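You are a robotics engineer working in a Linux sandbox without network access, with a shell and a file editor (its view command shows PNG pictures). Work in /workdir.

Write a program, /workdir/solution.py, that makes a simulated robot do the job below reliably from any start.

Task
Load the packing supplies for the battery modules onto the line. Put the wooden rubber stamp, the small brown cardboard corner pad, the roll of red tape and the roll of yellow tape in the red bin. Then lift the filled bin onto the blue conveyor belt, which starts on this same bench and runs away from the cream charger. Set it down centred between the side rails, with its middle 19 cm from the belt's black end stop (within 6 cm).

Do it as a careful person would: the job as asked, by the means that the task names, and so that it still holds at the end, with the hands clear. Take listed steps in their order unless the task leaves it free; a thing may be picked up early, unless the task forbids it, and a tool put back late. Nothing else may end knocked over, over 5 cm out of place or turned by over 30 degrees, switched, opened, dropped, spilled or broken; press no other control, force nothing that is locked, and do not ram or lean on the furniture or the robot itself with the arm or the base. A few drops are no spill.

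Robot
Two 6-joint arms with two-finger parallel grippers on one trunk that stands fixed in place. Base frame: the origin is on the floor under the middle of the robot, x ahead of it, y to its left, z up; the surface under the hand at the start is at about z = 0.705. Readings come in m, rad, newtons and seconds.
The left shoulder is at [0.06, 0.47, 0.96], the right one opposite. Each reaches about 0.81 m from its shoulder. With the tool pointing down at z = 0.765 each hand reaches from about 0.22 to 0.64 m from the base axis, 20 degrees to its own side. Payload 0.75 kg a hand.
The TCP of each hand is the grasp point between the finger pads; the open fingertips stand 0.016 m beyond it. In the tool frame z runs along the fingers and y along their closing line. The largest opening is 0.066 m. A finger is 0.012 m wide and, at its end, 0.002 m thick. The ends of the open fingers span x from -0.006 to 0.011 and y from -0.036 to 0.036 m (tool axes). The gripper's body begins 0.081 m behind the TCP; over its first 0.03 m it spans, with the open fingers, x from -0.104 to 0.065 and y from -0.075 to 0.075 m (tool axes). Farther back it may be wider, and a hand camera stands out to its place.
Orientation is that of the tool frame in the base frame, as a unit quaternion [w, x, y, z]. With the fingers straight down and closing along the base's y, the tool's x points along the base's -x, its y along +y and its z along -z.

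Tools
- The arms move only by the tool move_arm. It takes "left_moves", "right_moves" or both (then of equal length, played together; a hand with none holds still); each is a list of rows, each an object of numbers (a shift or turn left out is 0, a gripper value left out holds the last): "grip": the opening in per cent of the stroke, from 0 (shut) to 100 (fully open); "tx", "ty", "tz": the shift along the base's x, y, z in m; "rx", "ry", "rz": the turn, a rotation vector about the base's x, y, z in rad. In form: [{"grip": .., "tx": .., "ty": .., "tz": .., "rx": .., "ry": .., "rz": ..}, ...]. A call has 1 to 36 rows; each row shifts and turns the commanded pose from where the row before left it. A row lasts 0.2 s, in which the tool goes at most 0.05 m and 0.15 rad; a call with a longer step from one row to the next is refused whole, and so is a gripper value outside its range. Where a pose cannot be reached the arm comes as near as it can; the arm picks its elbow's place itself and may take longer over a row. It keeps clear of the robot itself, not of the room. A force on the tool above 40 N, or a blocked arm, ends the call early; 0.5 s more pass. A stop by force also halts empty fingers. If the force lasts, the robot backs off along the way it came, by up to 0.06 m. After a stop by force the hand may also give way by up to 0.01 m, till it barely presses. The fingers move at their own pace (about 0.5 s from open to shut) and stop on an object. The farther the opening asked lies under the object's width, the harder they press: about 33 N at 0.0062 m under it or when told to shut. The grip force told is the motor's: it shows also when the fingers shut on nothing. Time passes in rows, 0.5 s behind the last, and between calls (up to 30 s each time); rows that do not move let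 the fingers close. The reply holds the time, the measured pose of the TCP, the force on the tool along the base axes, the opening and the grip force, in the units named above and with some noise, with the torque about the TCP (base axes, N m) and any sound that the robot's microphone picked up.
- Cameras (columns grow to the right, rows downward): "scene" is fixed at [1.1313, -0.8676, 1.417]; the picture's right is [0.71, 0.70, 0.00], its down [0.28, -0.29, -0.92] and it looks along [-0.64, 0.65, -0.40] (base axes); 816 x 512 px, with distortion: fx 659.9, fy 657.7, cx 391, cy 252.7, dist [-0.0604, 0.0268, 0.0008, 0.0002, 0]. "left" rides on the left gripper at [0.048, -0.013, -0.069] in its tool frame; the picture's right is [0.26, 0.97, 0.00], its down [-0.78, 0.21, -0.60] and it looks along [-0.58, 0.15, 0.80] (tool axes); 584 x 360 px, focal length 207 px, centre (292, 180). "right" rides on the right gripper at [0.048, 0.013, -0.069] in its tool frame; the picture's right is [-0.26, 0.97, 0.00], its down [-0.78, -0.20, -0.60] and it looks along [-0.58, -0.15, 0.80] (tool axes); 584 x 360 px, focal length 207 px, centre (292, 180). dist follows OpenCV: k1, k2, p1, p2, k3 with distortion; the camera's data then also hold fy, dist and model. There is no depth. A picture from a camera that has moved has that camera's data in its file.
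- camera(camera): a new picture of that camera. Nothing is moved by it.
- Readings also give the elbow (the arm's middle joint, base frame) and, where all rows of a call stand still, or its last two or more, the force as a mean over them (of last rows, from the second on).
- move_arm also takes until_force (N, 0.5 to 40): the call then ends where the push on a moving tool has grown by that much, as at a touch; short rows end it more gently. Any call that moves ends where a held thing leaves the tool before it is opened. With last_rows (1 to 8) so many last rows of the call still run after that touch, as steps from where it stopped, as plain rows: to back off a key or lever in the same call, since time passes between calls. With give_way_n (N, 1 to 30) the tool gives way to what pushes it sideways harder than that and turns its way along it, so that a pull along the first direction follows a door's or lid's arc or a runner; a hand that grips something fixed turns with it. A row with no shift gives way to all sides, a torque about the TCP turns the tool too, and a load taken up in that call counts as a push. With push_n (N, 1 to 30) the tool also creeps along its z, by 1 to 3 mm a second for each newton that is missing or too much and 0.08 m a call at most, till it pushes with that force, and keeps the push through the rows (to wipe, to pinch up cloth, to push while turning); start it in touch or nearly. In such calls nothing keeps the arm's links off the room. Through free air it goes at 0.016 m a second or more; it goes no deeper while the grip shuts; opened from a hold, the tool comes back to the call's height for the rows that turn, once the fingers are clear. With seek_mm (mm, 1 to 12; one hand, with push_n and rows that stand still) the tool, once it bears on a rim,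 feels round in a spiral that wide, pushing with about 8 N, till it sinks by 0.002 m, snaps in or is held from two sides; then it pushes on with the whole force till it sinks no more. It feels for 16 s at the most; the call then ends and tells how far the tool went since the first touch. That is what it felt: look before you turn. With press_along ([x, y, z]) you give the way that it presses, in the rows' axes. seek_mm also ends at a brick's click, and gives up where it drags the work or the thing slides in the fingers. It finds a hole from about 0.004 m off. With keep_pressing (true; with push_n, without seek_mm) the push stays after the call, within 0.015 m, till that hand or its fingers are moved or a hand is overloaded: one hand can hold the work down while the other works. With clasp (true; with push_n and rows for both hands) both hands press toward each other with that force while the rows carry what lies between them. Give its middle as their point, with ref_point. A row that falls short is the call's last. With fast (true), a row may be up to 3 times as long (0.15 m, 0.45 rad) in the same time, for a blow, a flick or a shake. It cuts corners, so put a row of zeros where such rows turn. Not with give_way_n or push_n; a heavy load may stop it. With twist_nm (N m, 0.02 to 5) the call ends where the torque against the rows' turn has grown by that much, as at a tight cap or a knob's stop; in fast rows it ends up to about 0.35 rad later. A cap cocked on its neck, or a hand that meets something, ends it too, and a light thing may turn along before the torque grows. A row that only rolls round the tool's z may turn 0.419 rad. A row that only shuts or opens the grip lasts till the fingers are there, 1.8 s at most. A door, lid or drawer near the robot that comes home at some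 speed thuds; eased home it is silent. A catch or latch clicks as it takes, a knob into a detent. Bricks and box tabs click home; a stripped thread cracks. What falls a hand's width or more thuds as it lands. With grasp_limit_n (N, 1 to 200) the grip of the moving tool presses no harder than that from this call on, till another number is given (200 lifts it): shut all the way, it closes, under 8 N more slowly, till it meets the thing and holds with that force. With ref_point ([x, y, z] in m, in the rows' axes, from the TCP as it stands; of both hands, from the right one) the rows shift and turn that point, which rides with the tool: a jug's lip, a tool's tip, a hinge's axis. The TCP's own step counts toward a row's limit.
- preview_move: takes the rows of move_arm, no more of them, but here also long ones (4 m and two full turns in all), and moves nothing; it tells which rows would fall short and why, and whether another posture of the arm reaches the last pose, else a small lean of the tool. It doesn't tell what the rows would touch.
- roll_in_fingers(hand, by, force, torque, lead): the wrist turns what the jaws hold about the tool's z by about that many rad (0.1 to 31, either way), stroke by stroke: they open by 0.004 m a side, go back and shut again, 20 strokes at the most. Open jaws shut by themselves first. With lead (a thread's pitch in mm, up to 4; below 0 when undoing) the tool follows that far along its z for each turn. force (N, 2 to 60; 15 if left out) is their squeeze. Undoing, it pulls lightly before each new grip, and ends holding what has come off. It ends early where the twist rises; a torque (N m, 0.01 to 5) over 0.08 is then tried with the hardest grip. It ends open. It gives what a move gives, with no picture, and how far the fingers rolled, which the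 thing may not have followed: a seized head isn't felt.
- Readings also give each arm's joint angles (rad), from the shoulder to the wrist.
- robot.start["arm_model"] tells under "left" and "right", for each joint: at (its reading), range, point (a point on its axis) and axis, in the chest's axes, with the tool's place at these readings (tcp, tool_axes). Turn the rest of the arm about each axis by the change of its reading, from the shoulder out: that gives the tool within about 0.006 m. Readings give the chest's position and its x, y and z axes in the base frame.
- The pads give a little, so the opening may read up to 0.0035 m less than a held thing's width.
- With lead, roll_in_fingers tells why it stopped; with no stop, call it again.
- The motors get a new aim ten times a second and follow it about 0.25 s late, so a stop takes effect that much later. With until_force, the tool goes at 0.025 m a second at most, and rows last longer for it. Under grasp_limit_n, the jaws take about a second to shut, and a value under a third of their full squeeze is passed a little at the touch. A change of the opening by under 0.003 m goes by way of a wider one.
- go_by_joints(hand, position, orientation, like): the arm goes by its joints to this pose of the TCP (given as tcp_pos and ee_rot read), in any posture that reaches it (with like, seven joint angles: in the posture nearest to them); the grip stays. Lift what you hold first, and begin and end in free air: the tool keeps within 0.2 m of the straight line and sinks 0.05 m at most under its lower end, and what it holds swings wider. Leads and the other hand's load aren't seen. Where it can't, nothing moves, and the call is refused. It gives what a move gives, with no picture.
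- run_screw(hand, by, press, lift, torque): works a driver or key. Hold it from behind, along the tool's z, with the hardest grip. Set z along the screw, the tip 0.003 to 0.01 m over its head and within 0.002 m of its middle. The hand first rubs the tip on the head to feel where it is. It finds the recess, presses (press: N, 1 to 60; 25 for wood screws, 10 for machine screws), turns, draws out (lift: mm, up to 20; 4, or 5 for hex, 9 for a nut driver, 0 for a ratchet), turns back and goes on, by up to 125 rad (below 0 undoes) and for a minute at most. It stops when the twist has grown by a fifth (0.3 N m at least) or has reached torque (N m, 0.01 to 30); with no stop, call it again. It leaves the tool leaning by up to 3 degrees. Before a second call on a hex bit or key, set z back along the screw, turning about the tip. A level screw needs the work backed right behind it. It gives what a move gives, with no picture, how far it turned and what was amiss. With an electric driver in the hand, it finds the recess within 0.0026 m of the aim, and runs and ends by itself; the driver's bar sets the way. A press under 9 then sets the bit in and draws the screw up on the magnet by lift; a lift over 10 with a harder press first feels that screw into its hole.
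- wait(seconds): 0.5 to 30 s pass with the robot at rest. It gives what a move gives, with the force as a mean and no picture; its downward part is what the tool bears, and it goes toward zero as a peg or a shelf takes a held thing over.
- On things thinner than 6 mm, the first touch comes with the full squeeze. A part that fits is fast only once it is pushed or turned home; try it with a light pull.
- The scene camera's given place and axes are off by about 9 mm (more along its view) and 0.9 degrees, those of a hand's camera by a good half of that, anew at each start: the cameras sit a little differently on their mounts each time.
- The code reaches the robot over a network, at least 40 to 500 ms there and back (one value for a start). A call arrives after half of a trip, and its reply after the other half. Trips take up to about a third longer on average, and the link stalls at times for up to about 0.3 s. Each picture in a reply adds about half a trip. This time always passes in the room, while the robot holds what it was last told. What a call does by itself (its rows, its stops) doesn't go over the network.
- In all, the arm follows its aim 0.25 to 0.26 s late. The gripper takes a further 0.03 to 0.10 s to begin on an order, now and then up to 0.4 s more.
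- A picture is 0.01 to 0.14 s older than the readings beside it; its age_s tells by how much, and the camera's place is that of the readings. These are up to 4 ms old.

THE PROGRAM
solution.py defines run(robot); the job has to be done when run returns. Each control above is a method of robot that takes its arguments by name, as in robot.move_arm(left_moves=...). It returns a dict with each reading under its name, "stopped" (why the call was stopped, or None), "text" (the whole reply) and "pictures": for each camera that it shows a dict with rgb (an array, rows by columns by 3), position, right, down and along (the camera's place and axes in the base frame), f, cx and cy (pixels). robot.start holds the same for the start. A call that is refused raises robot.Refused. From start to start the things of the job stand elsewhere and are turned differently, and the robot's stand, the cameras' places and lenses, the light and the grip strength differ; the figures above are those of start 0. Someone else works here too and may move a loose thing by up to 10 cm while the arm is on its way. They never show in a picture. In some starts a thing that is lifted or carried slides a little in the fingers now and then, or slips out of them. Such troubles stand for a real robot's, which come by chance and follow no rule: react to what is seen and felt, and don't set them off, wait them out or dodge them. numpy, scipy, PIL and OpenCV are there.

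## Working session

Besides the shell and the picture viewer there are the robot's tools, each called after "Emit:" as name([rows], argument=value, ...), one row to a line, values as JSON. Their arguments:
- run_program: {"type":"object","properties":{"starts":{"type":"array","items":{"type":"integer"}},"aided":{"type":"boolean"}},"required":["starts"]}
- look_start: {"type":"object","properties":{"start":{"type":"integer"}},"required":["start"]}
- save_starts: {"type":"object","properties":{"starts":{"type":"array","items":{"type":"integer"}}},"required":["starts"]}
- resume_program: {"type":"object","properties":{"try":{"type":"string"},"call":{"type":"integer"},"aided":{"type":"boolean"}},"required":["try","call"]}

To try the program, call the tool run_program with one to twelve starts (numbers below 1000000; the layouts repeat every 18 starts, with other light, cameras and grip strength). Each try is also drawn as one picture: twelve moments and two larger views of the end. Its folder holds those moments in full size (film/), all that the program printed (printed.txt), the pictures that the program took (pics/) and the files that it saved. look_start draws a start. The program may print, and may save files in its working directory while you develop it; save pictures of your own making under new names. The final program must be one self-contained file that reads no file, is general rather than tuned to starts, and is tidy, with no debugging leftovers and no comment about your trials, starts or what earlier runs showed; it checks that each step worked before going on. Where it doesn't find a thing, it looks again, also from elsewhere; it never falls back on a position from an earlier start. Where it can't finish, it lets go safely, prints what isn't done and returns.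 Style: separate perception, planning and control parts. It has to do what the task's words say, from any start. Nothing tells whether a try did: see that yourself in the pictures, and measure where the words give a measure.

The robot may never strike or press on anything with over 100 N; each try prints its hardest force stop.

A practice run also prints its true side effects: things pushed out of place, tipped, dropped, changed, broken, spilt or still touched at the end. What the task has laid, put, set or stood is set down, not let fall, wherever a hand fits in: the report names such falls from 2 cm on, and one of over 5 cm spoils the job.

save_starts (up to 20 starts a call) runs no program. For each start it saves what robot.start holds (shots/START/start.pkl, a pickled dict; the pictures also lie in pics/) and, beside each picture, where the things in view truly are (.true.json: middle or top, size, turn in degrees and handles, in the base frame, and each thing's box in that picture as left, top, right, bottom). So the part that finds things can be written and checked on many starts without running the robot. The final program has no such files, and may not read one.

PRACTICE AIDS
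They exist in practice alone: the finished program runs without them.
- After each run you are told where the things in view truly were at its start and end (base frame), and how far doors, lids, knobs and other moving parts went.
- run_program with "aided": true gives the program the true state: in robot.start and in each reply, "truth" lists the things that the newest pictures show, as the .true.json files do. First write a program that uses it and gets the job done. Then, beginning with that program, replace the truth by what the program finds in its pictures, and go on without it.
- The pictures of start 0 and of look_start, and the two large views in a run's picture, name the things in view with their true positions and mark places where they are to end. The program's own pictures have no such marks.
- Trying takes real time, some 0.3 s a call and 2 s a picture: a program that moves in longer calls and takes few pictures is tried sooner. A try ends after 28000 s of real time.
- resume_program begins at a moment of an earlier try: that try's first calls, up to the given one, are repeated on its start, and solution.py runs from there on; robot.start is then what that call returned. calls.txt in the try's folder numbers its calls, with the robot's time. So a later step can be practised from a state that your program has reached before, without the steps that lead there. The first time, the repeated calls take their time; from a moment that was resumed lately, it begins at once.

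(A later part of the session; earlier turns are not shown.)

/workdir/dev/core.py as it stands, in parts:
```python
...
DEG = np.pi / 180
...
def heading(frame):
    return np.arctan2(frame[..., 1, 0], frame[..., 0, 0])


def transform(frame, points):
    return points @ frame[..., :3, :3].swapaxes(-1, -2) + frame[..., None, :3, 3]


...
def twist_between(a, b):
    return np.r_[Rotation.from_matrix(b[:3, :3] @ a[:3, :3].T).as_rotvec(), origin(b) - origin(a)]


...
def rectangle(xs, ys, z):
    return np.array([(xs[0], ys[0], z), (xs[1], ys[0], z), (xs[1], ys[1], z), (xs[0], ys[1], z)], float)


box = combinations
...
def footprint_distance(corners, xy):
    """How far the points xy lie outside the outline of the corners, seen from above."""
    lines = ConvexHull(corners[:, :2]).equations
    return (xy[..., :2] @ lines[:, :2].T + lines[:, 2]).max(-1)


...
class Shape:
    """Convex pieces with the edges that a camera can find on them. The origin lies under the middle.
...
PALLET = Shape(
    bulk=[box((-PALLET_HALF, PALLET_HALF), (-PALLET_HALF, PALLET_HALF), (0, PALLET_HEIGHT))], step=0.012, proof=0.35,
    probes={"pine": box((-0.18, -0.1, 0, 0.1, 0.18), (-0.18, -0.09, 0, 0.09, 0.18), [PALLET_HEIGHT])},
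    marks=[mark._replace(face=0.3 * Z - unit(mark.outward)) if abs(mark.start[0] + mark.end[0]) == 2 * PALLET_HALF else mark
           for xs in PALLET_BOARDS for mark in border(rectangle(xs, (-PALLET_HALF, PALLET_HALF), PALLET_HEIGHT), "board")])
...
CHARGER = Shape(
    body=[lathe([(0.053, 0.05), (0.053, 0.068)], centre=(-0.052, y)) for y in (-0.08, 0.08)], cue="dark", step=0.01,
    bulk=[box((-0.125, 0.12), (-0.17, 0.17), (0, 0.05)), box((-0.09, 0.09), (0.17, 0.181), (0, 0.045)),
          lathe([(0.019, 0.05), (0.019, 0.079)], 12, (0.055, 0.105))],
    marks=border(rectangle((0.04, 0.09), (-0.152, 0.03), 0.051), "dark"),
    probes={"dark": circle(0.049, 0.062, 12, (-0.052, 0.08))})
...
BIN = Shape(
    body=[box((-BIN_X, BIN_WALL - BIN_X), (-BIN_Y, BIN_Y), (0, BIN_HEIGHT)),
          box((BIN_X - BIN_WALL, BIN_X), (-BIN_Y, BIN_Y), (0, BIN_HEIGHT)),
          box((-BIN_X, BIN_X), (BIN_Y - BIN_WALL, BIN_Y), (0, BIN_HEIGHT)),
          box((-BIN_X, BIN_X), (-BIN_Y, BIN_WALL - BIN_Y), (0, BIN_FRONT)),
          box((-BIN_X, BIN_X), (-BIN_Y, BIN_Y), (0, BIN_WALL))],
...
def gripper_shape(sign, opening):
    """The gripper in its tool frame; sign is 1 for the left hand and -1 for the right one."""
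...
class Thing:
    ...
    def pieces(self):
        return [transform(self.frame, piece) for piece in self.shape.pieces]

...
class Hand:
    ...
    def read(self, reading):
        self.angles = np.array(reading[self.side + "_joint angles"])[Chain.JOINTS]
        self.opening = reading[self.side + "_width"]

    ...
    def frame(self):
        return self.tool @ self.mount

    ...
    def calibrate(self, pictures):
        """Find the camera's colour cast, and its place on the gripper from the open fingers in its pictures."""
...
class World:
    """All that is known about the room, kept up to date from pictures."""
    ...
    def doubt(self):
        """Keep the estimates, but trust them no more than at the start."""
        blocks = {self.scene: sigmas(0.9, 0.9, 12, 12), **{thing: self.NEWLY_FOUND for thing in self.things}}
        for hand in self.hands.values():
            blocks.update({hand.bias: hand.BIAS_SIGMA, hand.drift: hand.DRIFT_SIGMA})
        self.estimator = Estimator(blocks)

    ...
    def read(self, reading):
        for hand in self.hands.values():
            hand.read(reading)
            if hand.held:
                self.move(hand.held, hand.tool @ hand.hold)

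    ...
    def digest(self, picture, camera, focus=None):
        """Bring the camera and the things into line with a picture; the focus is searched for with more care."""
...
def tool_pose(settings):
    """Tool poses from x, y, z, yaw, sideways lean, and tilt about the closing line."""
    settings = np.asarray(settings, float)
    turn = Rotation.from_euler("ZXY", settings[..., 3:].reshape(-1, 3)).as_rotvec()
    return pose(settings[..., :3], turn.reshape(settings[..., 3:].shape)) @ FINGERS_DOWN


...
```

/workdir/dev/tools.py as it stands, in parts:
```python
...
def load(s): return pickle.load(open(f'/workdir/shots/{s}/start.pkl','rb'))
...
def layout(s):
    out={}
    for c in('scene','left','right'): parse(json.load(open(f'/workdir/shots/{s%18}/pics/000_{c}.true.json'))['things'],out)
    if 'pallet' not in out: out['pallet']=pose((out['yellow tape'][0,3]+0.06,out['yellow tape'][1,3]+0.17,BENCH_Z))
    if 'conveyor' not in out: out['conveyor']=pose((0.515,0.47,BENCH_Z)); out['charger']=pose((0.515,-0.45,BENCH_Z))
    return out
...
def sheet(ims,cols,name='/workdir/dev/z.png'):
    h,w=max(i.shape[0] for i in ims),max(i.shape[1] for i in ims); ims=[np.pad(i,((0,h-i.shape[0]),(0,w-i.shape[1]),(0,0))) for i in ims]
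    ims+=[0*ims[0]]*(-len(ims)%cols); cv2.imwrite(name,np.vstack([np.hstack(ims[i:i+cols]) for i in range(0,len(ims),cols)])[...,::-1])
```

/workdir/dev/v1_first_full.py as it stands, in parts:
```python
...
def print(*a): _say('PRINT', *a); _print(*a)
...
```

Emit:
run_program(starts=[2], aided=true)

```text
start 2: the program crashed; ended at 95 s after 52 calls; force stops 1, the hardest at 45 N; side effects: card scrap is still touched; picture: runs/009_start2/film.png
truly, at the start (base frame, m): rubber stamp middle [0.351, -0.116, 0.81], turned 168.0 degrees; reject bin top [0.439, 0.115, 0.775], turned 99.0 degrees; insulating tape middle [0.461, -0.13, 0.78], turned 90.0 degrees; insulating tape middle [0.302, -0.244, 0.714], turned -1.0 degrees; cardboard corner pad middle [0.409, -0.319, 0.714], turned 98.0 degrees; reject bin middle [0.439, 0.115, 0.831], turned 99.0 degrees; conveyor loading spot top [0.565, 0.47, 0.76], turned 90.0 degrees; small wooden pallet middle [0.521, 0.04, 0.738], turned 90.0 degrees
truly, at the end (base frame, m): rubber stamp middle [0.351, -0.116, 0.81], turned 168.0 degrees; insulating tape middle [0.461, -0.13, 0.78], turned 90.0 degrees; insulating tape middle [0.302, -0.244, 0.714], turned -1.0 degrees; cardboard corner pad middle [0.383, -0.255, 0.714], turned 116.0 degrees; reject bin middle [0.439, 0.115, 0.831], turned 99.0 degrees; conveyor loading spot top [0.565, 0.47, 0.76], turned 90.0 degrees; charger switch middle [0.625, -0.34, 0.769], turned to -45.0 degrees (shut -45.0, open 45.0); small wooden pallet middle [0.521, 0.04, 0.738], turned 90.0 degrees
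truly, parts that move: charger switch turns from -45 (shut) to 45 (open) degrees: -45 at the start, -45 to -45 on the way, -45 at the end; sprung contact pin slides from 0 (shut) to 3 (open) mm: -0 at the start, -0 to -0 on the way, -0 at the end
start true (409.0,-319.0,705.0) 98
   wanted (-0.03, 0.02, 0) 0 F [-17.7, -5.6, 23.2] [14.9, -1.4, 13.0] err (13.2,-0.8,7.2)
opening 0.04 press 0.004 true (378.0,-299.0,705.0) 98
   wanted (0, 0.03, 0) 50 F [-14.6, -5.9, 20.8] [-3.0, -10.2, 22.2] err (11.7,-1.2,7.3)
opening 0.04 press 0.004 true (375.0,-278.0,705.0) 121
   wanted (0.0, 0.02, 0) 0 F [-13.6, -8.6, 21.2] [-11.7, -16.8, 28.0] err (8.6,-3.3,5.9)
opening 0.00 press 0.004 true (376.0,-259.0,705.0) 121
calls 53 real 163 s cpu 16
Traceback (most recent call last):
  File "solution.py", line 1545, in run
    try: _run(_Rob(robot))
         ~~~~^^^^^^^^^^^^^
  File "solution.py", line 1475, in run
    job.do()
    ~~~~~~^^
  File "solution.py", line 1566, in _exp
    d.follow(hand, way); print('   wanted', shift, turn, 'F', f0, d.reading['right_ft_force'], 'err', _v(twist_between(way[-1], hand.tool)[3:] * 1e3))
    ~~~~~~~~^^^^^^^^^^^
  File "solution.py", line 1230, in follow
    self.play(hand, rows)
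    ~~~~~~~~~^^^^^^^^^^^^
  File "solution.py", line 1212, in play
    raise Setback(f"the {hand.side} arm was stopped ({self.reading['stopped']})")
<run_path>.Setback: the right arm was stopped (stopped in row 3 (right hand): the force on the tool passed its limit at 45 N (the readings are from after the stop); the commanded pose is now the measured one)
```

```bash
cd /workdir/runs; for d in 007_start0 008_start1 008_start3 008_start8 008_start11; do echo $d; awk '/pick corner pad right/{f=1} f{print} /grip right 0.000/{if(f) exit}' $d/trace.txt | tail -n 7 | grep -E "approach|descend|grip|look" | cut -c1-150| tail -n 5; done; for d in 008_start1 008_start11; do grep -B4 -A7 PRINT $d/trace.txt | grep -v -E "approach|grip " | cut -c1-170; done
```

```text
007_start0
   [68] look right corner pad: pal(1,0,-1;1) pad(1,-1,-1;1) yel(1,-0,-0;-0)
   [72] approach right (0.466,-0.213,0.752,9.85,8,-0.0581) err (0.3,0.6,0.1) (0.1,0.2,-0.2) F (-3,-1,-8)
   [73] approach right (0.466,-0.213,0.73,9.85,8,-0.0581) err (1.6,1.3,2.6) (0.3,-0.3,0.0) F (-13,-7,6)
   [74] descend right (0.466,-0.213,0.73,9.85,8,-0.0581) err (-0.5,-0.6,-2.4) (-0.1,0.1,-0.1) F (3,3,4)
   [76] grip right 0.000 -> 0.0496 33 N
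008_start1
   [103] look right corner pad: pad(3,-2,-1;-0)
   [107] approach right (0.621,-0.226,0.753,20.7,-8.01,-20) err (-2.3,-1.7,-2.5) (-0.3,0.5,-0.1) F (18,8,-10)
   [108] approach right (0.621,-0.226,0.731,20.7,-8.01,-20) err (2.5,1.5,3.7) (0.3,-0.4,0.1) F (-21,-10,7)
   [109] descend right (0.621,-0.226,0.731,20.7,-8.01,-20) err (2.4,1.2,1.6) (0.3,-0.8,0.3) F (16,8,4)
   [111] grip right 0.000 -> 0.0501 30 N
008_start3
   [64] look right corner pad: cha(9,2,0;1) pad(5,4,-1;1)
   [65] approach right (0.531,-0.225,0.751,0.633,-8.01,-0.0514) err (-0.1,0.5,-0.9) (0.0,0.2,-0.1) F (-20,-10,5)
   [66] approach right (0.531,-0.225,0.729,0.633,-8.01,-0.0514) err (2.5,0.1,1.7) (0.1,-0.4,0.0) F (-13,-7,6)
   [67] descend right (0.531,-0.225,0.729,0.633,-8.01,-0.0514) err (0.0,-0.1,-0.6) (-0.0,0.1,0.6) F (6,2,3)
   [69] grip right 0.000 -> 0.0496 32 N
008_start8
   [68] look right corner pad: pad(7,-4,-1;1)
   [69] approach right (0.62,-0.171,0.751,166,-8.02,20) err (-0.4,-1.0,0.0) (-0.2,0.0,-0.1) F (-19,-12,6)
   [70] approach right (0.62,-0.171,0.729,166,-8.02,20) err (1.2,-0.9,0.1) (-0.0,-0.0,-0.1) F (-22,-14,7)
   [70] descend right (0.62,-0.171,0.729,166,-8.02,20) err (1.2,-0.9,0.1) (-0.0,-0.0,-0.1) F (-22,-14,7)
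   [72] grip right 0.000 -> 0.0502 33 N
008_start11
   [94] look right corner pad: pal(1,-2,-2;-0) pad(-3,-4,-2;-1) yel(-1,-3,-0;0)
   [98] approach right (0.545,-0.214,0.751,6.46,7.94,-0.00399) err (-2.6,-0.5,-2.5) (-0.2,0.4,0.2) F (22,11,-8)
   [99] approach right (0.545,-0.214,0.729,6.46,7.94,-0.00399) err (3.9,-0.1,6.0) (0.5,-0.6,-0.4) F (-21,-9,6)
   [100] descend right (0.545,-0.214,0.729,6.46,7.94,-0.00399) err (-1.5,-1.5,-0.1) (-0.2,0.1,0.0) F (6,0,7)
   [102] grip right 0.000 -> 0.0502 23 N
   [67] look left red bin: bin(1,0,1;-180) pal(3,-1,-1;0) con(0,-3,1;0) sta(2,-1,0;2) pad(5,-1,-1;1)
   [69] look left red bin: pal(3,-1,-1;0) con(0,-3,1;0) sta(2,-2,-0;2)
PRINT Setback: the red bin is not where it was.
   [70] look scene red bin: bin(1,-0,1;-180) pal(3,-1,-1;0) con(0,-3,1;0) cha(8,-3,-0;0) sta? pad(5,-1,-1;0) red(3,-5,-1;0) yel(4,-3,-0;0)
   [71] look scene rubber stamp: bin(2,-0,1;-180) pal(3,-1,-1;0) con(0,-3,1;0) cha(8,-3,-0;0) sta? pad(5,-0,-1;0) red(3,-5,-1;0) yel(4,-3,-0;0)
   [72] travel left (0.463,0.143,0.991,-39,0,0) err (3.1,0.9,1.3) (-0.1,-0.3,0.1) F (6,-4,-5)
   [74] look left rubber stamp: bin(1,-0,1;-180) pal(3,-1,-1;0) con(-0,-3,1;0) sta(5,-1,-0;2) red(3,-4,-1;0)
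   [75] travel left (0.551,0.17,0.982,-0.96,-7.06,-10.4) err (-1.2,-1.2,-0.5) (-0.3,-0.1,-0.2) F (-17,9,-3)
   [191] look right yellow tape: pal(1,-3,-2;-0) cha(0,-4,-0;-0) yel(-1,-3,-1;0)
  pick yellow tape right cost 4.9 gap 13 (-9,-23,21)
   [193] look right yellow tape: cha(0,-4,-0;-0) yel?
PRINT Setback: the yellow tape is not where it was.
   [195] look scene yellow tape: bin(-0,-0,0;1) pal(0,-2,-2;-0) cha(0,-4,-0;-0) yel(-0,-2,-1;-0)
  pick yellow tape right cost 6.1 gap 13 (-19,16,21)
   [196] travel right (0.577,-0.0634,0.881,44.8,-0.000708,-30) err (-0.7,-0.0,4.0) (0.2,0.0,0.6) F (-23,-17,2)
   [198] look right yellow tape: bin(-1,-1,0;1) pal(0,-3,-2;-0) yel(0,-3,-1;-0)
  pick yellow tape right cost 5.7 gap 13 (-19,16,21)
```

```bash
cd /workdir/runs; head -32 008_start1/trace.txt | cut -c1-60 | grep -E "look" | tail -n 24; sed -n '45,100p' 008_start1/trace.txt | grep -v -E "approach|grip " | cut -c1-120 | head -30
```

```text
   [15] look scene : bin(8,-11,0;-0) pal(12,-10,-0;0) con(7,
   [15] look left : bin(7,-7,0;-0) pal(9,-7,-1;0) con(10,-9,
   [15] look left : bin(3,-9,1;-0) pal(4,-8,-1;0) con(3,-10,
   [15] look left : bin(3,-11,1;-1) pal(3,-8,-1;0) con(1,-10
   [15] look left : bin(2,-11,1;-0) pal(2,-8,-1;0) con(-1,-1
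   [15] look right : bin(4,-8,1;-1) pal(3,-6,-1;0) con(-2,-8
   [15] look right : bin(5,-5,1;-0) pal(4,-5,-1;1) cha(9,-9,
   [15] look right : bin(4,-4,1;-0) pal(4,-5,-1;1) sta(4,-6,
   [15] look right : bin(3,-1,1;0) pal(4,-4,-1;1) cha(7,-7,1
   [15] look right : cha(7,-7,1;0) sta(3,-5,-0;-1) red(4,-7,
   [15] look left : bin(10,-6,1;0) pal(12,-4,-1;1) con(13,-7
   [15] look left : bin(5,-8,0;0) pal(6,-5,-1;1) con(0,-8,1;
   [15] look left : bin(6,-7,1;-0) pal(7,-4,-1;1) con(0,-7,1
   [15] look left : bin(5,-7,1;0) pal(6,-3,-1;1) con(-2,-6,1
   [15] look right : bin(6,-5,1;-0) pal(6,-3,-1;1) con(-2,-5
   [15] look right : bin(5,-3,1;-0) pal(5,-3,-1;1) cha(11,-6
   [15] look right : bin(4,-2,1;0) pal(5,-3,-2;1) sta(5,-5,-
   [15] look right : bin(4,-0,1;0) pal(5,-2,-2;1) cha(9,-5,1
   [15] look right : cha(8,-5,1;0) sta(4,-4,-0;-1) red(5,-6,
   [15] look scene : bin(2,-2,1;0) pal(4,-1,-1;1) con(-2,-3,
   [18] look left red bin: bin(-0,-1,1;0) pal(4,-1,-1;1) con
   [37] descend left (0.487,0.234,0.846,0.0996,-4.81,-0.448) err (0.7,-2.5,10.1) (-0.8,-0.7,-0.2) F (2,-3,10)
   [40] look scene red bin: bin(-2,-3,-0;2) pal(2,-1,-1;1) con(-3,-3,1;1) cha(8,-4,-0;1) sta(3,-4,-0;-1) pad(6,-0,-0;0) 
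   [41] look left red bin: bin(-3,0,-0;0) con(-3,-3,1;1)
  pick rubber stamp left cost 4.2 gap 40 (4,0,63)
   [42] travel left (0.411,-0.119,0.923,-57,0.0373,-40) err (-1.1,0.3,-0.3) (0.1,0.0,0.4) F (-2,3,4)
   [44] look left rubber stamp: pal(3,-1,-1;1) cha(8,-3,-0;0) sta(2,-2,-0;-1) pad(6,-0,-0;1) yel(3,-1,0;0)
  pick rubber stamp left cost 3.6 gap 40 (4,0,63)
   [46] look left rubber stamp: pal(3,-1,-1;0) cha(8,-3,-0;0) sta(2,-2,-0;-1) pad(6,-0,-0;1) red(3,-4,-1;0) yel(3,-1,0;0
   [48] descend left (0.41,-0.117,0.833,-56.6,0.0195,-40) err (-1.1,-0.4,-0.5) (-0.0,0.0,-0.1) F (5,-5,5)
  place rubber stamp left cost 2.2 gap 14 (0.403,0.115,0.775)
   [53] travel left (0.401,0.112,0.981,-120,0.0478,-40.4) err (1.4,-0.5,-0.1) (0.1,-0.3,0.2) F (-10,4,-2)
   [54] look scene red bin: bin(-1,0,-0;-180) pal(3,-1,-1;0) con(-0,-3,1;0) cha(8,-3,-0;0) pad(6,-0,-0;0) red(3,-5,-1;0)
   [55] look left : bin(1,-0,0;-179) cha(8,-3,-0;0) red(3,-4,-1;0)
  place rubber stamp left cost 4.9 gap 14 (0.561,0.053,0.775)
   [56] travel left (0.563,0.0492,0.981,-60.2,0.0547,-40.3) err (-0.2,2.1,-0.5) (-0.1,0.2,-0.0) F (-21,16,-4)
   [57] look scene red bin: bin(1,0,0;-180) pal(4,-1,-1;0) con(-0,-3,1;0) cha(8,-3,-0;0) pad(6,-0,-1;0) red(3,-5,-1;0) y
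   [58] look left : cha(8,-3,-0;0) pad(5,-1,-1;0) yel(3,-2,-0;0)
  place rubber stamp left cost 4.2 gap 14 (0.573,0.053,0.775)
   [61] descend left (0.575,0.0493,0.835,-60.6,0.0507,-40.3) err (0.4,-1.2,2.7) (-0.4,-0.1,0.4) F (-3,4,8)
   [64] look left rubber stamp: bin(1,-0,0;-180) cha(7,-3,-0;0) sta(1,-1,0;-1)
   [65] travel left (0.55,0.17,0.981,-0.966,-7.04,-10.4) err (0.6,-0.3,0.6) (0.3,-0.2,0.2) F (-4,0,-9)
   [67] look left red bin: bin(1,0,1;-180) pal(3,-1,-1;0) con(0,-3,1;0) sta(2,-1,0;2) pad(5,-1,-1;1)
   [69] look left red bin: pal(3,-1,-1;0) con(0,-3,1;0) sta(2,-2,-0;2)
PRINT Setback: the red bin is not where it was.
   [70] look scene red bin: bin(1,-0,1;-180) pal(3,-1,-1;0) con(0,-3,1;0) cha(8,-3,-0;0) sta? pad(5,-1,-1;0) red(3,-5,-1
   [71] look scene rubber stamp: bin(2,-0,1;-180) pal(3,-1,-1;0) con(0,-3,1;0) cha(8,-3,-0;0) sta? pad(5,-0,-1;0) red(3,
   [72] travel left (0.463,0.143,0.991,-39,0,0) err (3.1,0.9,1.3) (-0.1,-0.3,0.1) F (6,-4,-5)
   [74] look left rubber stamp: bin(1,-0,1;-180) pal(3,-1,-1;0) con(-0,-3,1;0) sta(5,-1,-0;2) red(3,-4,-1;0)
   [75] travel left (0.551,0.17,0.982,-0.96,-7.06,-10.4) err (-1.2,-1.2,-0.5) (-0.3,-0.1,-0.2) F (-17,9,-3)
   [77] look left red bin: bin(1,0,1;-179) pal(3,-1,-1;0) con(0,-3,1;0) sta(4,-2,-0;2) pad(6,-0,-1;0)
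```

```bash
cd /workdir/dev; export OMP_NUM_THREADS=1; python - <<'EOF'
from tools import *
for s in range(18):
    L=layout(s); print(s,' '.join('%s(%.3f,%.3f)'%(k.split()[-1][:3] if 'tape' not in k else k[:3],*L[k][:2,3]) for k in ('pallet','conveyor','corner pad','red tape')), 'padyaw %.0f'%(heading(L['corner pad'])/DEG%180))
st=load(15); sheet([st['pictures']['scene']['rgb'],np.vstack([st['pictures']['left']['rgb'][:256],st['pictures']['right']['rgb'][:256]])],2)
EOF
```

```text
0 pal(0.482,0.040) con(0.465,0.470) pad(0.461,-0.211) red(0.305,-0.353) padyaw 9
1 pal(0.573,0.040) con(0.565,0.470) pad(0.619,-0.226) red(0.347,-0.226) padyaw 21
2 pal(0.521,0.040) con(0.565,0.470) pad(0.409,-0.319) red(0.302,-0.244) padyaw 98
3 pal(0.519,0.040) con(0.515,0.470) pad(0.502,-0.233) red(0.325,-0.333) padyaw 0
4 pal(0.513,0.040) con(0.515,0.470) pad(0.449,-0.217) red(0.302,-0.314) padyaw 31
5 pal(0.556,0.040) con(0.465,0.470) pad(0.655,-0.277) red(0.287,-0.253) padyaw 23
6 pal(0.526,0.040) con(0.465,0.470) pad(0.570,-0.236) red(0.303,-0.236) padyaw 157
7 pal(0.491,0.040) con(0.515,0.470) pad(0.423,-0.218) red(0.308,-0.343) padyaw 11
8 pal(0.526,0.090) con(0.565,0.520) pad(0.601,-0.162) red(0.311,-0.249) padyaw 165
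9 pal(0.490,0.040) con(0.565,0.470) pad(0.450,-0.230) red(0.340,-0.220) padyaw 0
10 pal(0.521,0.040) con(0.565,0.470) pad(0.542,-0.228) red(0.347,-0.263) padyaw 17
11 pal(0.576,0.040) con(0.465,0.470) pad(0.564,-0.204) red(0.309,-0.185) padyaw 7
12 pal(0.531,0.040) con(0.515,0.470) pad(0.555,-0.229) red(0.286,-0.237) padyaw 164
13 pal(0.576,0.090) con(0.615,0.520) pad(0.559,-0.171) red(0.402,-0.220) padyaw 98
14 pal(0.449,0.040) con(0.465,0.470) pad(0.417,-0.233) red(0.268,-0.339) padyaw 19
15 pal(0.666,0.040) con(0.615,0.470) pad(0.676,-0.223) red(0.401,-0.296) padyaw 153
16 pal(0.559,0.040) con(0.665,0.470) pad(0.428,-0.218) red(0.437,-0.315) padyaw 7
17 pal(0.559,0.040) con(0.565,0.470) pad(0.608,-0.229) red(0.325,-0.215) padyaw 31
```

View /workdir/dev/z.png

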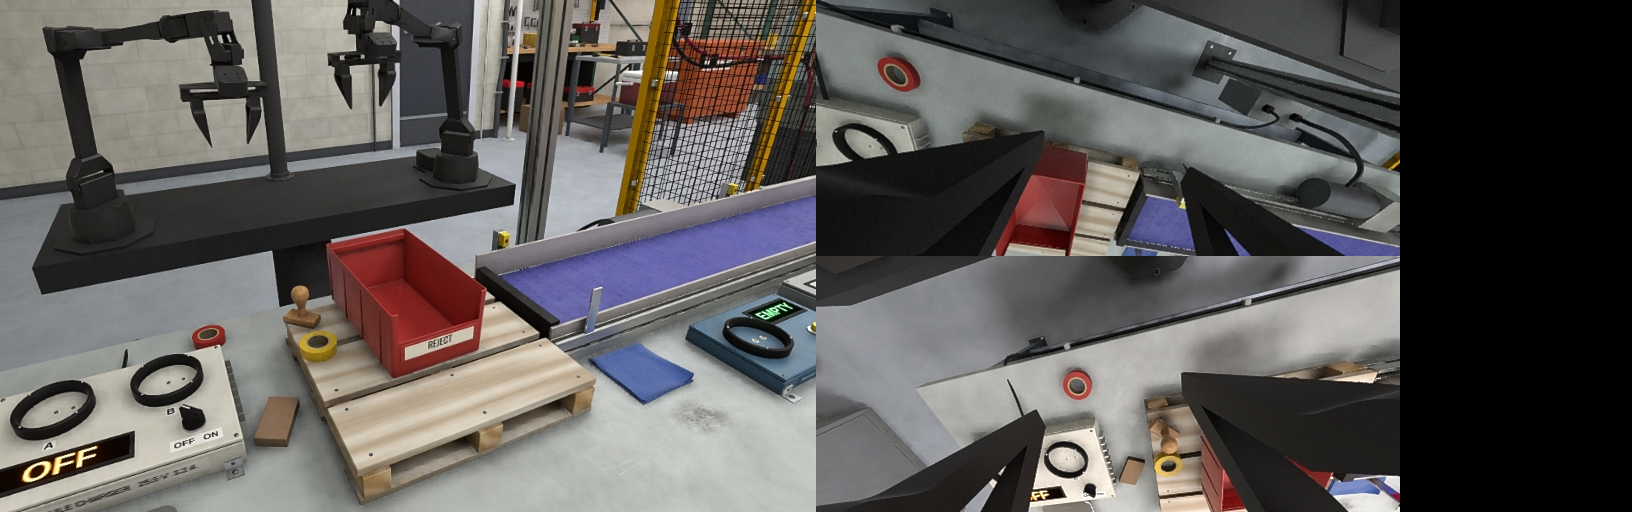

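```bash
cd /workdir/dev; export OMP_NUM_THREADS=1; cat > t10.py <<'EOF'
from tools import *
import re
def dist(piece,P):
    b=footprint_distance(piece,P); a=P[:,2]-piece[:,2].max()
    return np.where(a>0,np.hypot(np.maximum(b,0),a),b).min()
cases={0:((0.466,-0.213,0.73,9.85,8,0),(1,-1,-1)),1:((0.621,-0.226,0.731,20.7,-8,-20),(3,-2,-1)),3:((0.531,-0.225,0.729,0.6,-8,0),(5,4,-1)),8:((0.62,-0.171,0.729,166,-8,20),(7,-4,-1)),11:((0.545,-0.214,0.729,6.5,8,0),(-3,-4,-2)),2:((0.398,-0.301,0.729,98.2,-8,10),(-3,-6,-1)),20:((0.398,-0.301,0.751,98.2,-8,10),(-3,-6,-1))}
for s,(e,err) in cases.items():
    L=layout(s); e=np.array(e,float); e[3:]*=DEG; e[:3]-=np.array(err)/1e3; T=tool_pose(e)
    g=gripper_shape(-1,0.063); P=transform(T,Shape(body=g.pieces[:4],step=0.001).creases[:,0])
    print(s,'skin n',len(g.skin),'pallet %.1f'%(1e3*dist(transform(L['pallet'],PALLET.pieces[0]),P)),'charger %.1f fins %.1f'%tuple(1e3*dist(transform(L['charger'],p),P) for p in CHARGER.pieces[2:4]))
EOF
python t10.py; python - <<'EOF'
import sys; sys.path.insert(0,'/workdir/dev')
from tools import *
from rp import load as ld
G,log=ld(8,2)
ims=[log[i][2]['pictures']['right']['rgb'] for i in (68,70)]
G,log=ld(8,3)
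ims+=[log[i][2]['pictures']['right']['rgb'] for i in (64,68)]
sheet([cv2.resize(i,None,fx=1.3,fy=1.3,interpolation=cv2.INTER_CUBIC) for i in ims],2)
EOF
```

```text
0 skin n 305 pallet 0.1 charger 4.1 fins 0.0
1 skin n 305 pallet 1.5 charger 2.4 fins -5.3
3 skin n 305 pallet 3.6 charger 5.2 fins -4.2
8 skin n 305 pallet -3.3 charger 4.6 fins -1.8
11 skin n 305 pallet -1.2 charger 6.5 fins 2.0
2 skin n 305 pallet 96.2 charger -6.8 fins 28.6
20 skin n 305 pallet 101.7 charger -1.0 fins 34.1
```

View /workdir/dev/z.png

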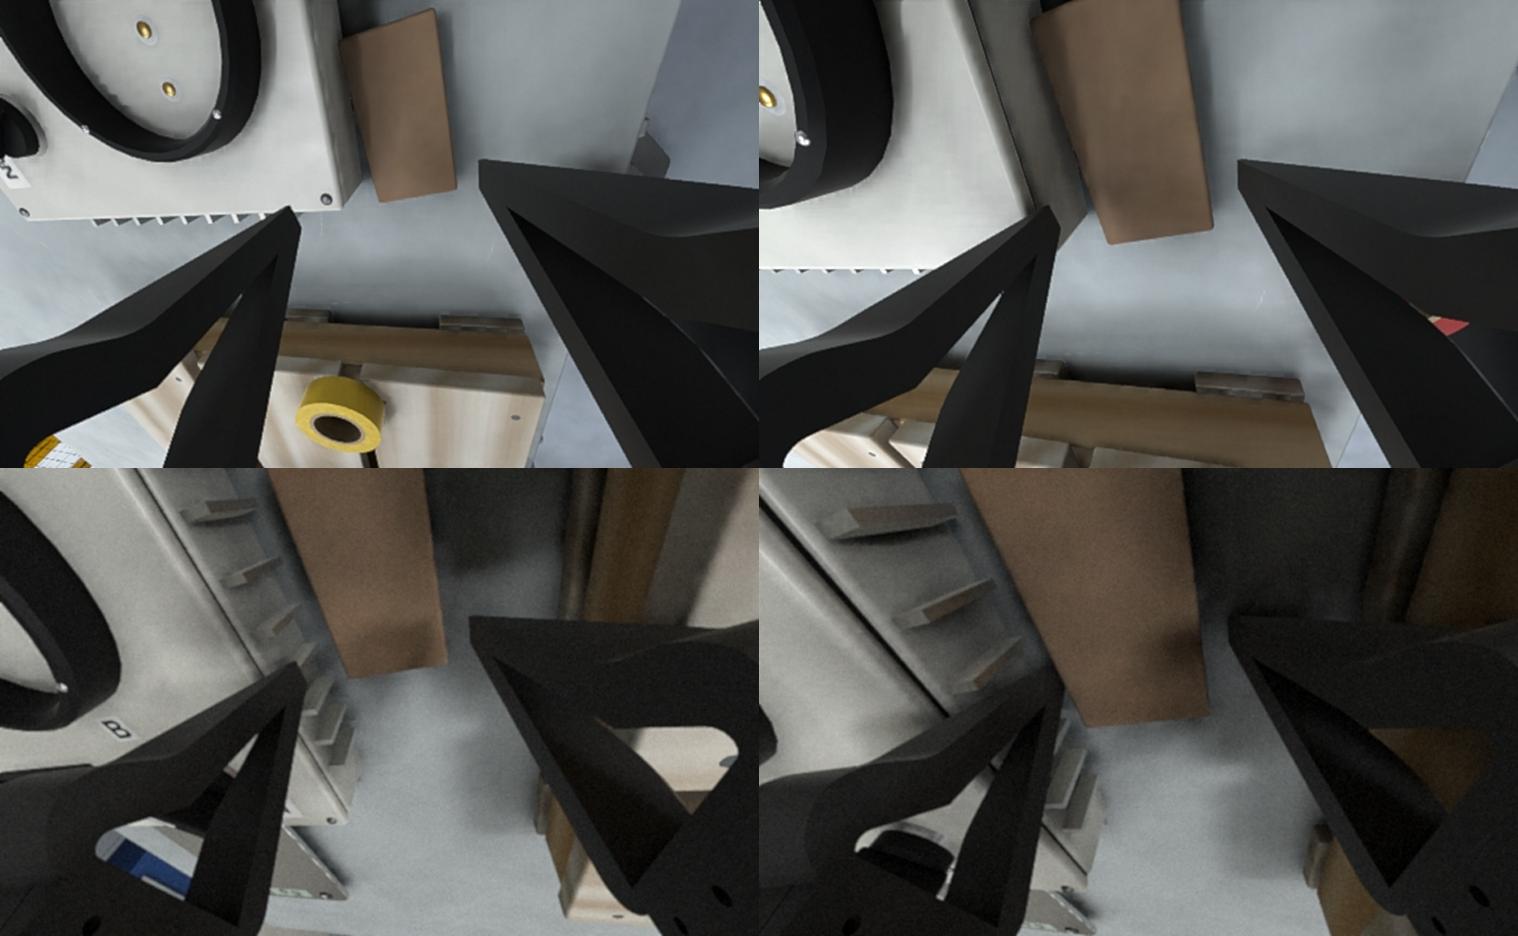

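```bash
cd /workdir/dev; export OMP_NUM_THREADS=1; cat > t11.py <<'EOF'
from tools import *
import core, copy
def binshape(x0,x1,y0,y1,xi=0.078,yi=0.133,front=0.063,H=0.12):
    side=lambda s: np.vstack([rectangle((s*xi,s*x0),(-y0,y0),0),rectangle((s*xi,s*x1),(-y0,y1),H)])
    return Shape(body=[side(-1),side(1),np.vstack([rectangle((-x0,x0),(yi,y0),0),rectangle((-x1,x1),(yi,y1),H)]),box((-x0,x0),(-y0,-yi),(0,front)),box((-x0,x0),(-y0,y0),(0,0.004))],cue='red',step=0.008,probes=BIN.probes,handle=BIN.handle)
V={'old':BIN,'taper':binshape(.083,.085,.137,.139),'wide':binshape(.085,.085,.138,.14),'tap2':binshape(.081,.085,.136,.14)}
def survey(log):
    st=log[0][2]; w=World(st); shots=[]; pics={s:[st['pictures'][s]] for s in w.hands}; rd=st; seen=set()
    for i,(n,k,r) in enumerate(log[1:],1):
        if n=='move_arm': rd=r
        else:
            c=k['camera']
            if c=='scene': break
            if c not in seen: shots.append((st,pics[c][0],w.hands[c])); seen.add(c)
            pics[c].append(r['pictures'][c]); shots.append((rd,r['pictures'][c],w.hands[c]))
    for s,h in w.hands.items(): h.calibrate(pics[s])
    ov=rd,r['pictures']['scene'],w.scene
    for order in([ov,*shots],[*shots,ov]):
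        w.doubt()
        for a,b,c in order: w.read(a); w.digest(b,c)
    return w,i
def rel(w,L):
    e=twist_between(w.pallet.frame@inv(L['pallet'])@L['red bin'],w.bin.frame); R=L['red bin'][:3,:3]
    return np.r_[R.T@e[3:]*1e3,e[2]/DEG]
if __name__=='__main__':
  out={k:[] for k in V}
  for run,s in((7,0),(7,5),(8,2),(8,3),(8,8),(8,9)):
    log=pickle.load(open(f'/workdir/runs/{run:03d}_start{s}/log.pkl','rb')); L=layout(s)
    for name,sh in V.items():
        core.BIN=sh; w,i=survey(log); row=[rel(w,L)]
        for n,k,r in log[i+1:]:
            if n=='move_arm': w.read(r)
            elif len(row)<3: c=k['camera']; w.digest(r['pictures'][c],w.hands[c],w.bin); row.append(rel(w,L))
            else: break
        print(s,name,*[np.round(x,1) for x in row],flush=True); out[name].append(row)
  for k,v in out.items(): print(k,np.sqrt((np.array(v)**2).mean(0)).round(1).tolist())
EOF
time python t11.py
```

```text
0 old [-0.  -3.7  2.2  0.2] [ 0.6 -5.   2.1  0. ] [ 0.5 -5.5  2.   0. ]
0 taper [-0.6 -3.6  1.5  0. ] [-0.2  0.5  1.6 -0.5] [ 1.6 -1.5  1.5 -0. ]
0 wide [-1.8 -5.   1.7  0.1] [ 1.6 -6.5  1.3 -0.1] [ 2.  -7.   1.2 -0.1]
0 tap2 [ 1.6 -2.7  1.4  0. ] [ 3.2 -6.3  0.8  0.1] [ 3.2 -7.3  0.8  0. ]
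5 old [ 1.  -2.4  2.7  0.3] [ 0.6 -6.4  2.9  0.5] [ 0.8 -7.8  2.9  0.4]
5 taper [-1.7  4.4  0.2  0.9] [-0.7  3.2  0.1  0.5] [-0.5  2.9  0.1  0.5]
5 wide [-1.  -3.2  2.8  0.9] [ 2.2 -6.2  2.3  0.5] [ 3.1 -6.7  2.3  0.4]
5 tap2 [ 0.4 -3.   1.2  0.2] [ 1.3 -5.4  1.   0.3] [ 1.9 -6.1  1.   0.2]
2 old [ 2.5  3.7  3.2 -0.2] [ 3.4  1.9  3.4 -0.2] [ 3.7  1.   3.5 -0.3]
2 taper [2.8 2.8 1.7 0.2] [ 1.9 -1.   1.9 -0.3] [ 1.8 -2.2  1.9 -0.4]
2 wide [2.9 2.7 2.4 0.3] [ 2.   0.1  2.4 -0.3] [ 1.7 -1.2  2.5 -0.3]
2 tap2 [ 2.4  3.1  1.4 -0.3] [ 1.7 -1.8  1.6 -0.3] [ 1.7 -3.1  1.7 -0.4]
3 old [-2.9 -2.1  1.4 -0.3] [-4.1 -4.   1.5  0.6] [-4.4 -4.6  1.6  0.4]
3 taper [-2.3 -3.2  1.3 -0.1] [-1.9 -3.   1.3  0.6] [-1.8 -3.8  1.2  0.5]
3 wide [-4.9 -1.4  1.4 -0.1] [-2.5 -3.5  1.1  0.6] [-2.1 -4.5  1.1  0.5]
3 tap2 [-1.1 -3.6  1.2  0.2] [-2.  -3.9  1.   0.6] [-2.  -4.8  1.   0.4]
8 old [ 0.4 -0.1  1.9  0.5] [-1.5 -0.4  2.3 -0.2] [-2.3 -0.9  2.3 -0.1]
8 taper [ 0.1 -2.2  1.6  0.7] [ 0.3 -0.9  1.7 -0.5] [ 0.3 -0.5  1.7 -0.3]
8 wide [ 0.4 -2.3  2.1  1.4] [ 0.5 -1.4  2.2 -0.3] [ 0.5 -0.9  2.2 -0.2]
8 tap2 [ 0.3 -3.   1.   0.2] [ 0.1 -2.9  0.9 -0.3] [ 0.5 -1.7  1.1 -0.3]
9 old [-2.8 -3.2  1.7 -2.2] [-4.6  0.3  2.  -1.4] [-0.5 -0.9  2.4 -0.9]
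9 taper [ 2.1 -3.9  0.1 -0.6] [-3.6  1.1  0.1 -0.9] [ 1.7 -3.   0.4 -0.2]
9 wide [ 2.3 -2.8  0.5 -0.7] [-4.5  3.5  0.6 -1. ] [-3.7 -2.8  1.  -0.7]
9 tap2 [-0.6 -2.8 -0.   0.2] [-3.3 -1.3  0.3 -0.7] [ 1.9 -3.1  0.5 -0.1]
old [[2.0, 2.8, 2.3, 0.9], [3.0, 3.8, 2.4, 0.7], [2.6, 4.4, 2.5, 0.5]]
taper [[1.8, 3.4, 1.3, 0.5], [1.9, 1.9, 1.3, 0.6], [1.4, 2.5, 1.3, 0.4]]
wide [[2.6, 3.1, 1.9, 0.8], [2.5, 4.2, 1.8, 0.5], [2.4, 4.6, 1.8, 0.4]]
tap2 [[1.3, 3.1, 1.1, 0.2], [2.2, 4.0, 1.0, 0.4], [2.0, 4.7, 1.1, 0.3]]
real	7m18.673s
user	7m3.593s
sys	0m3.229s
```

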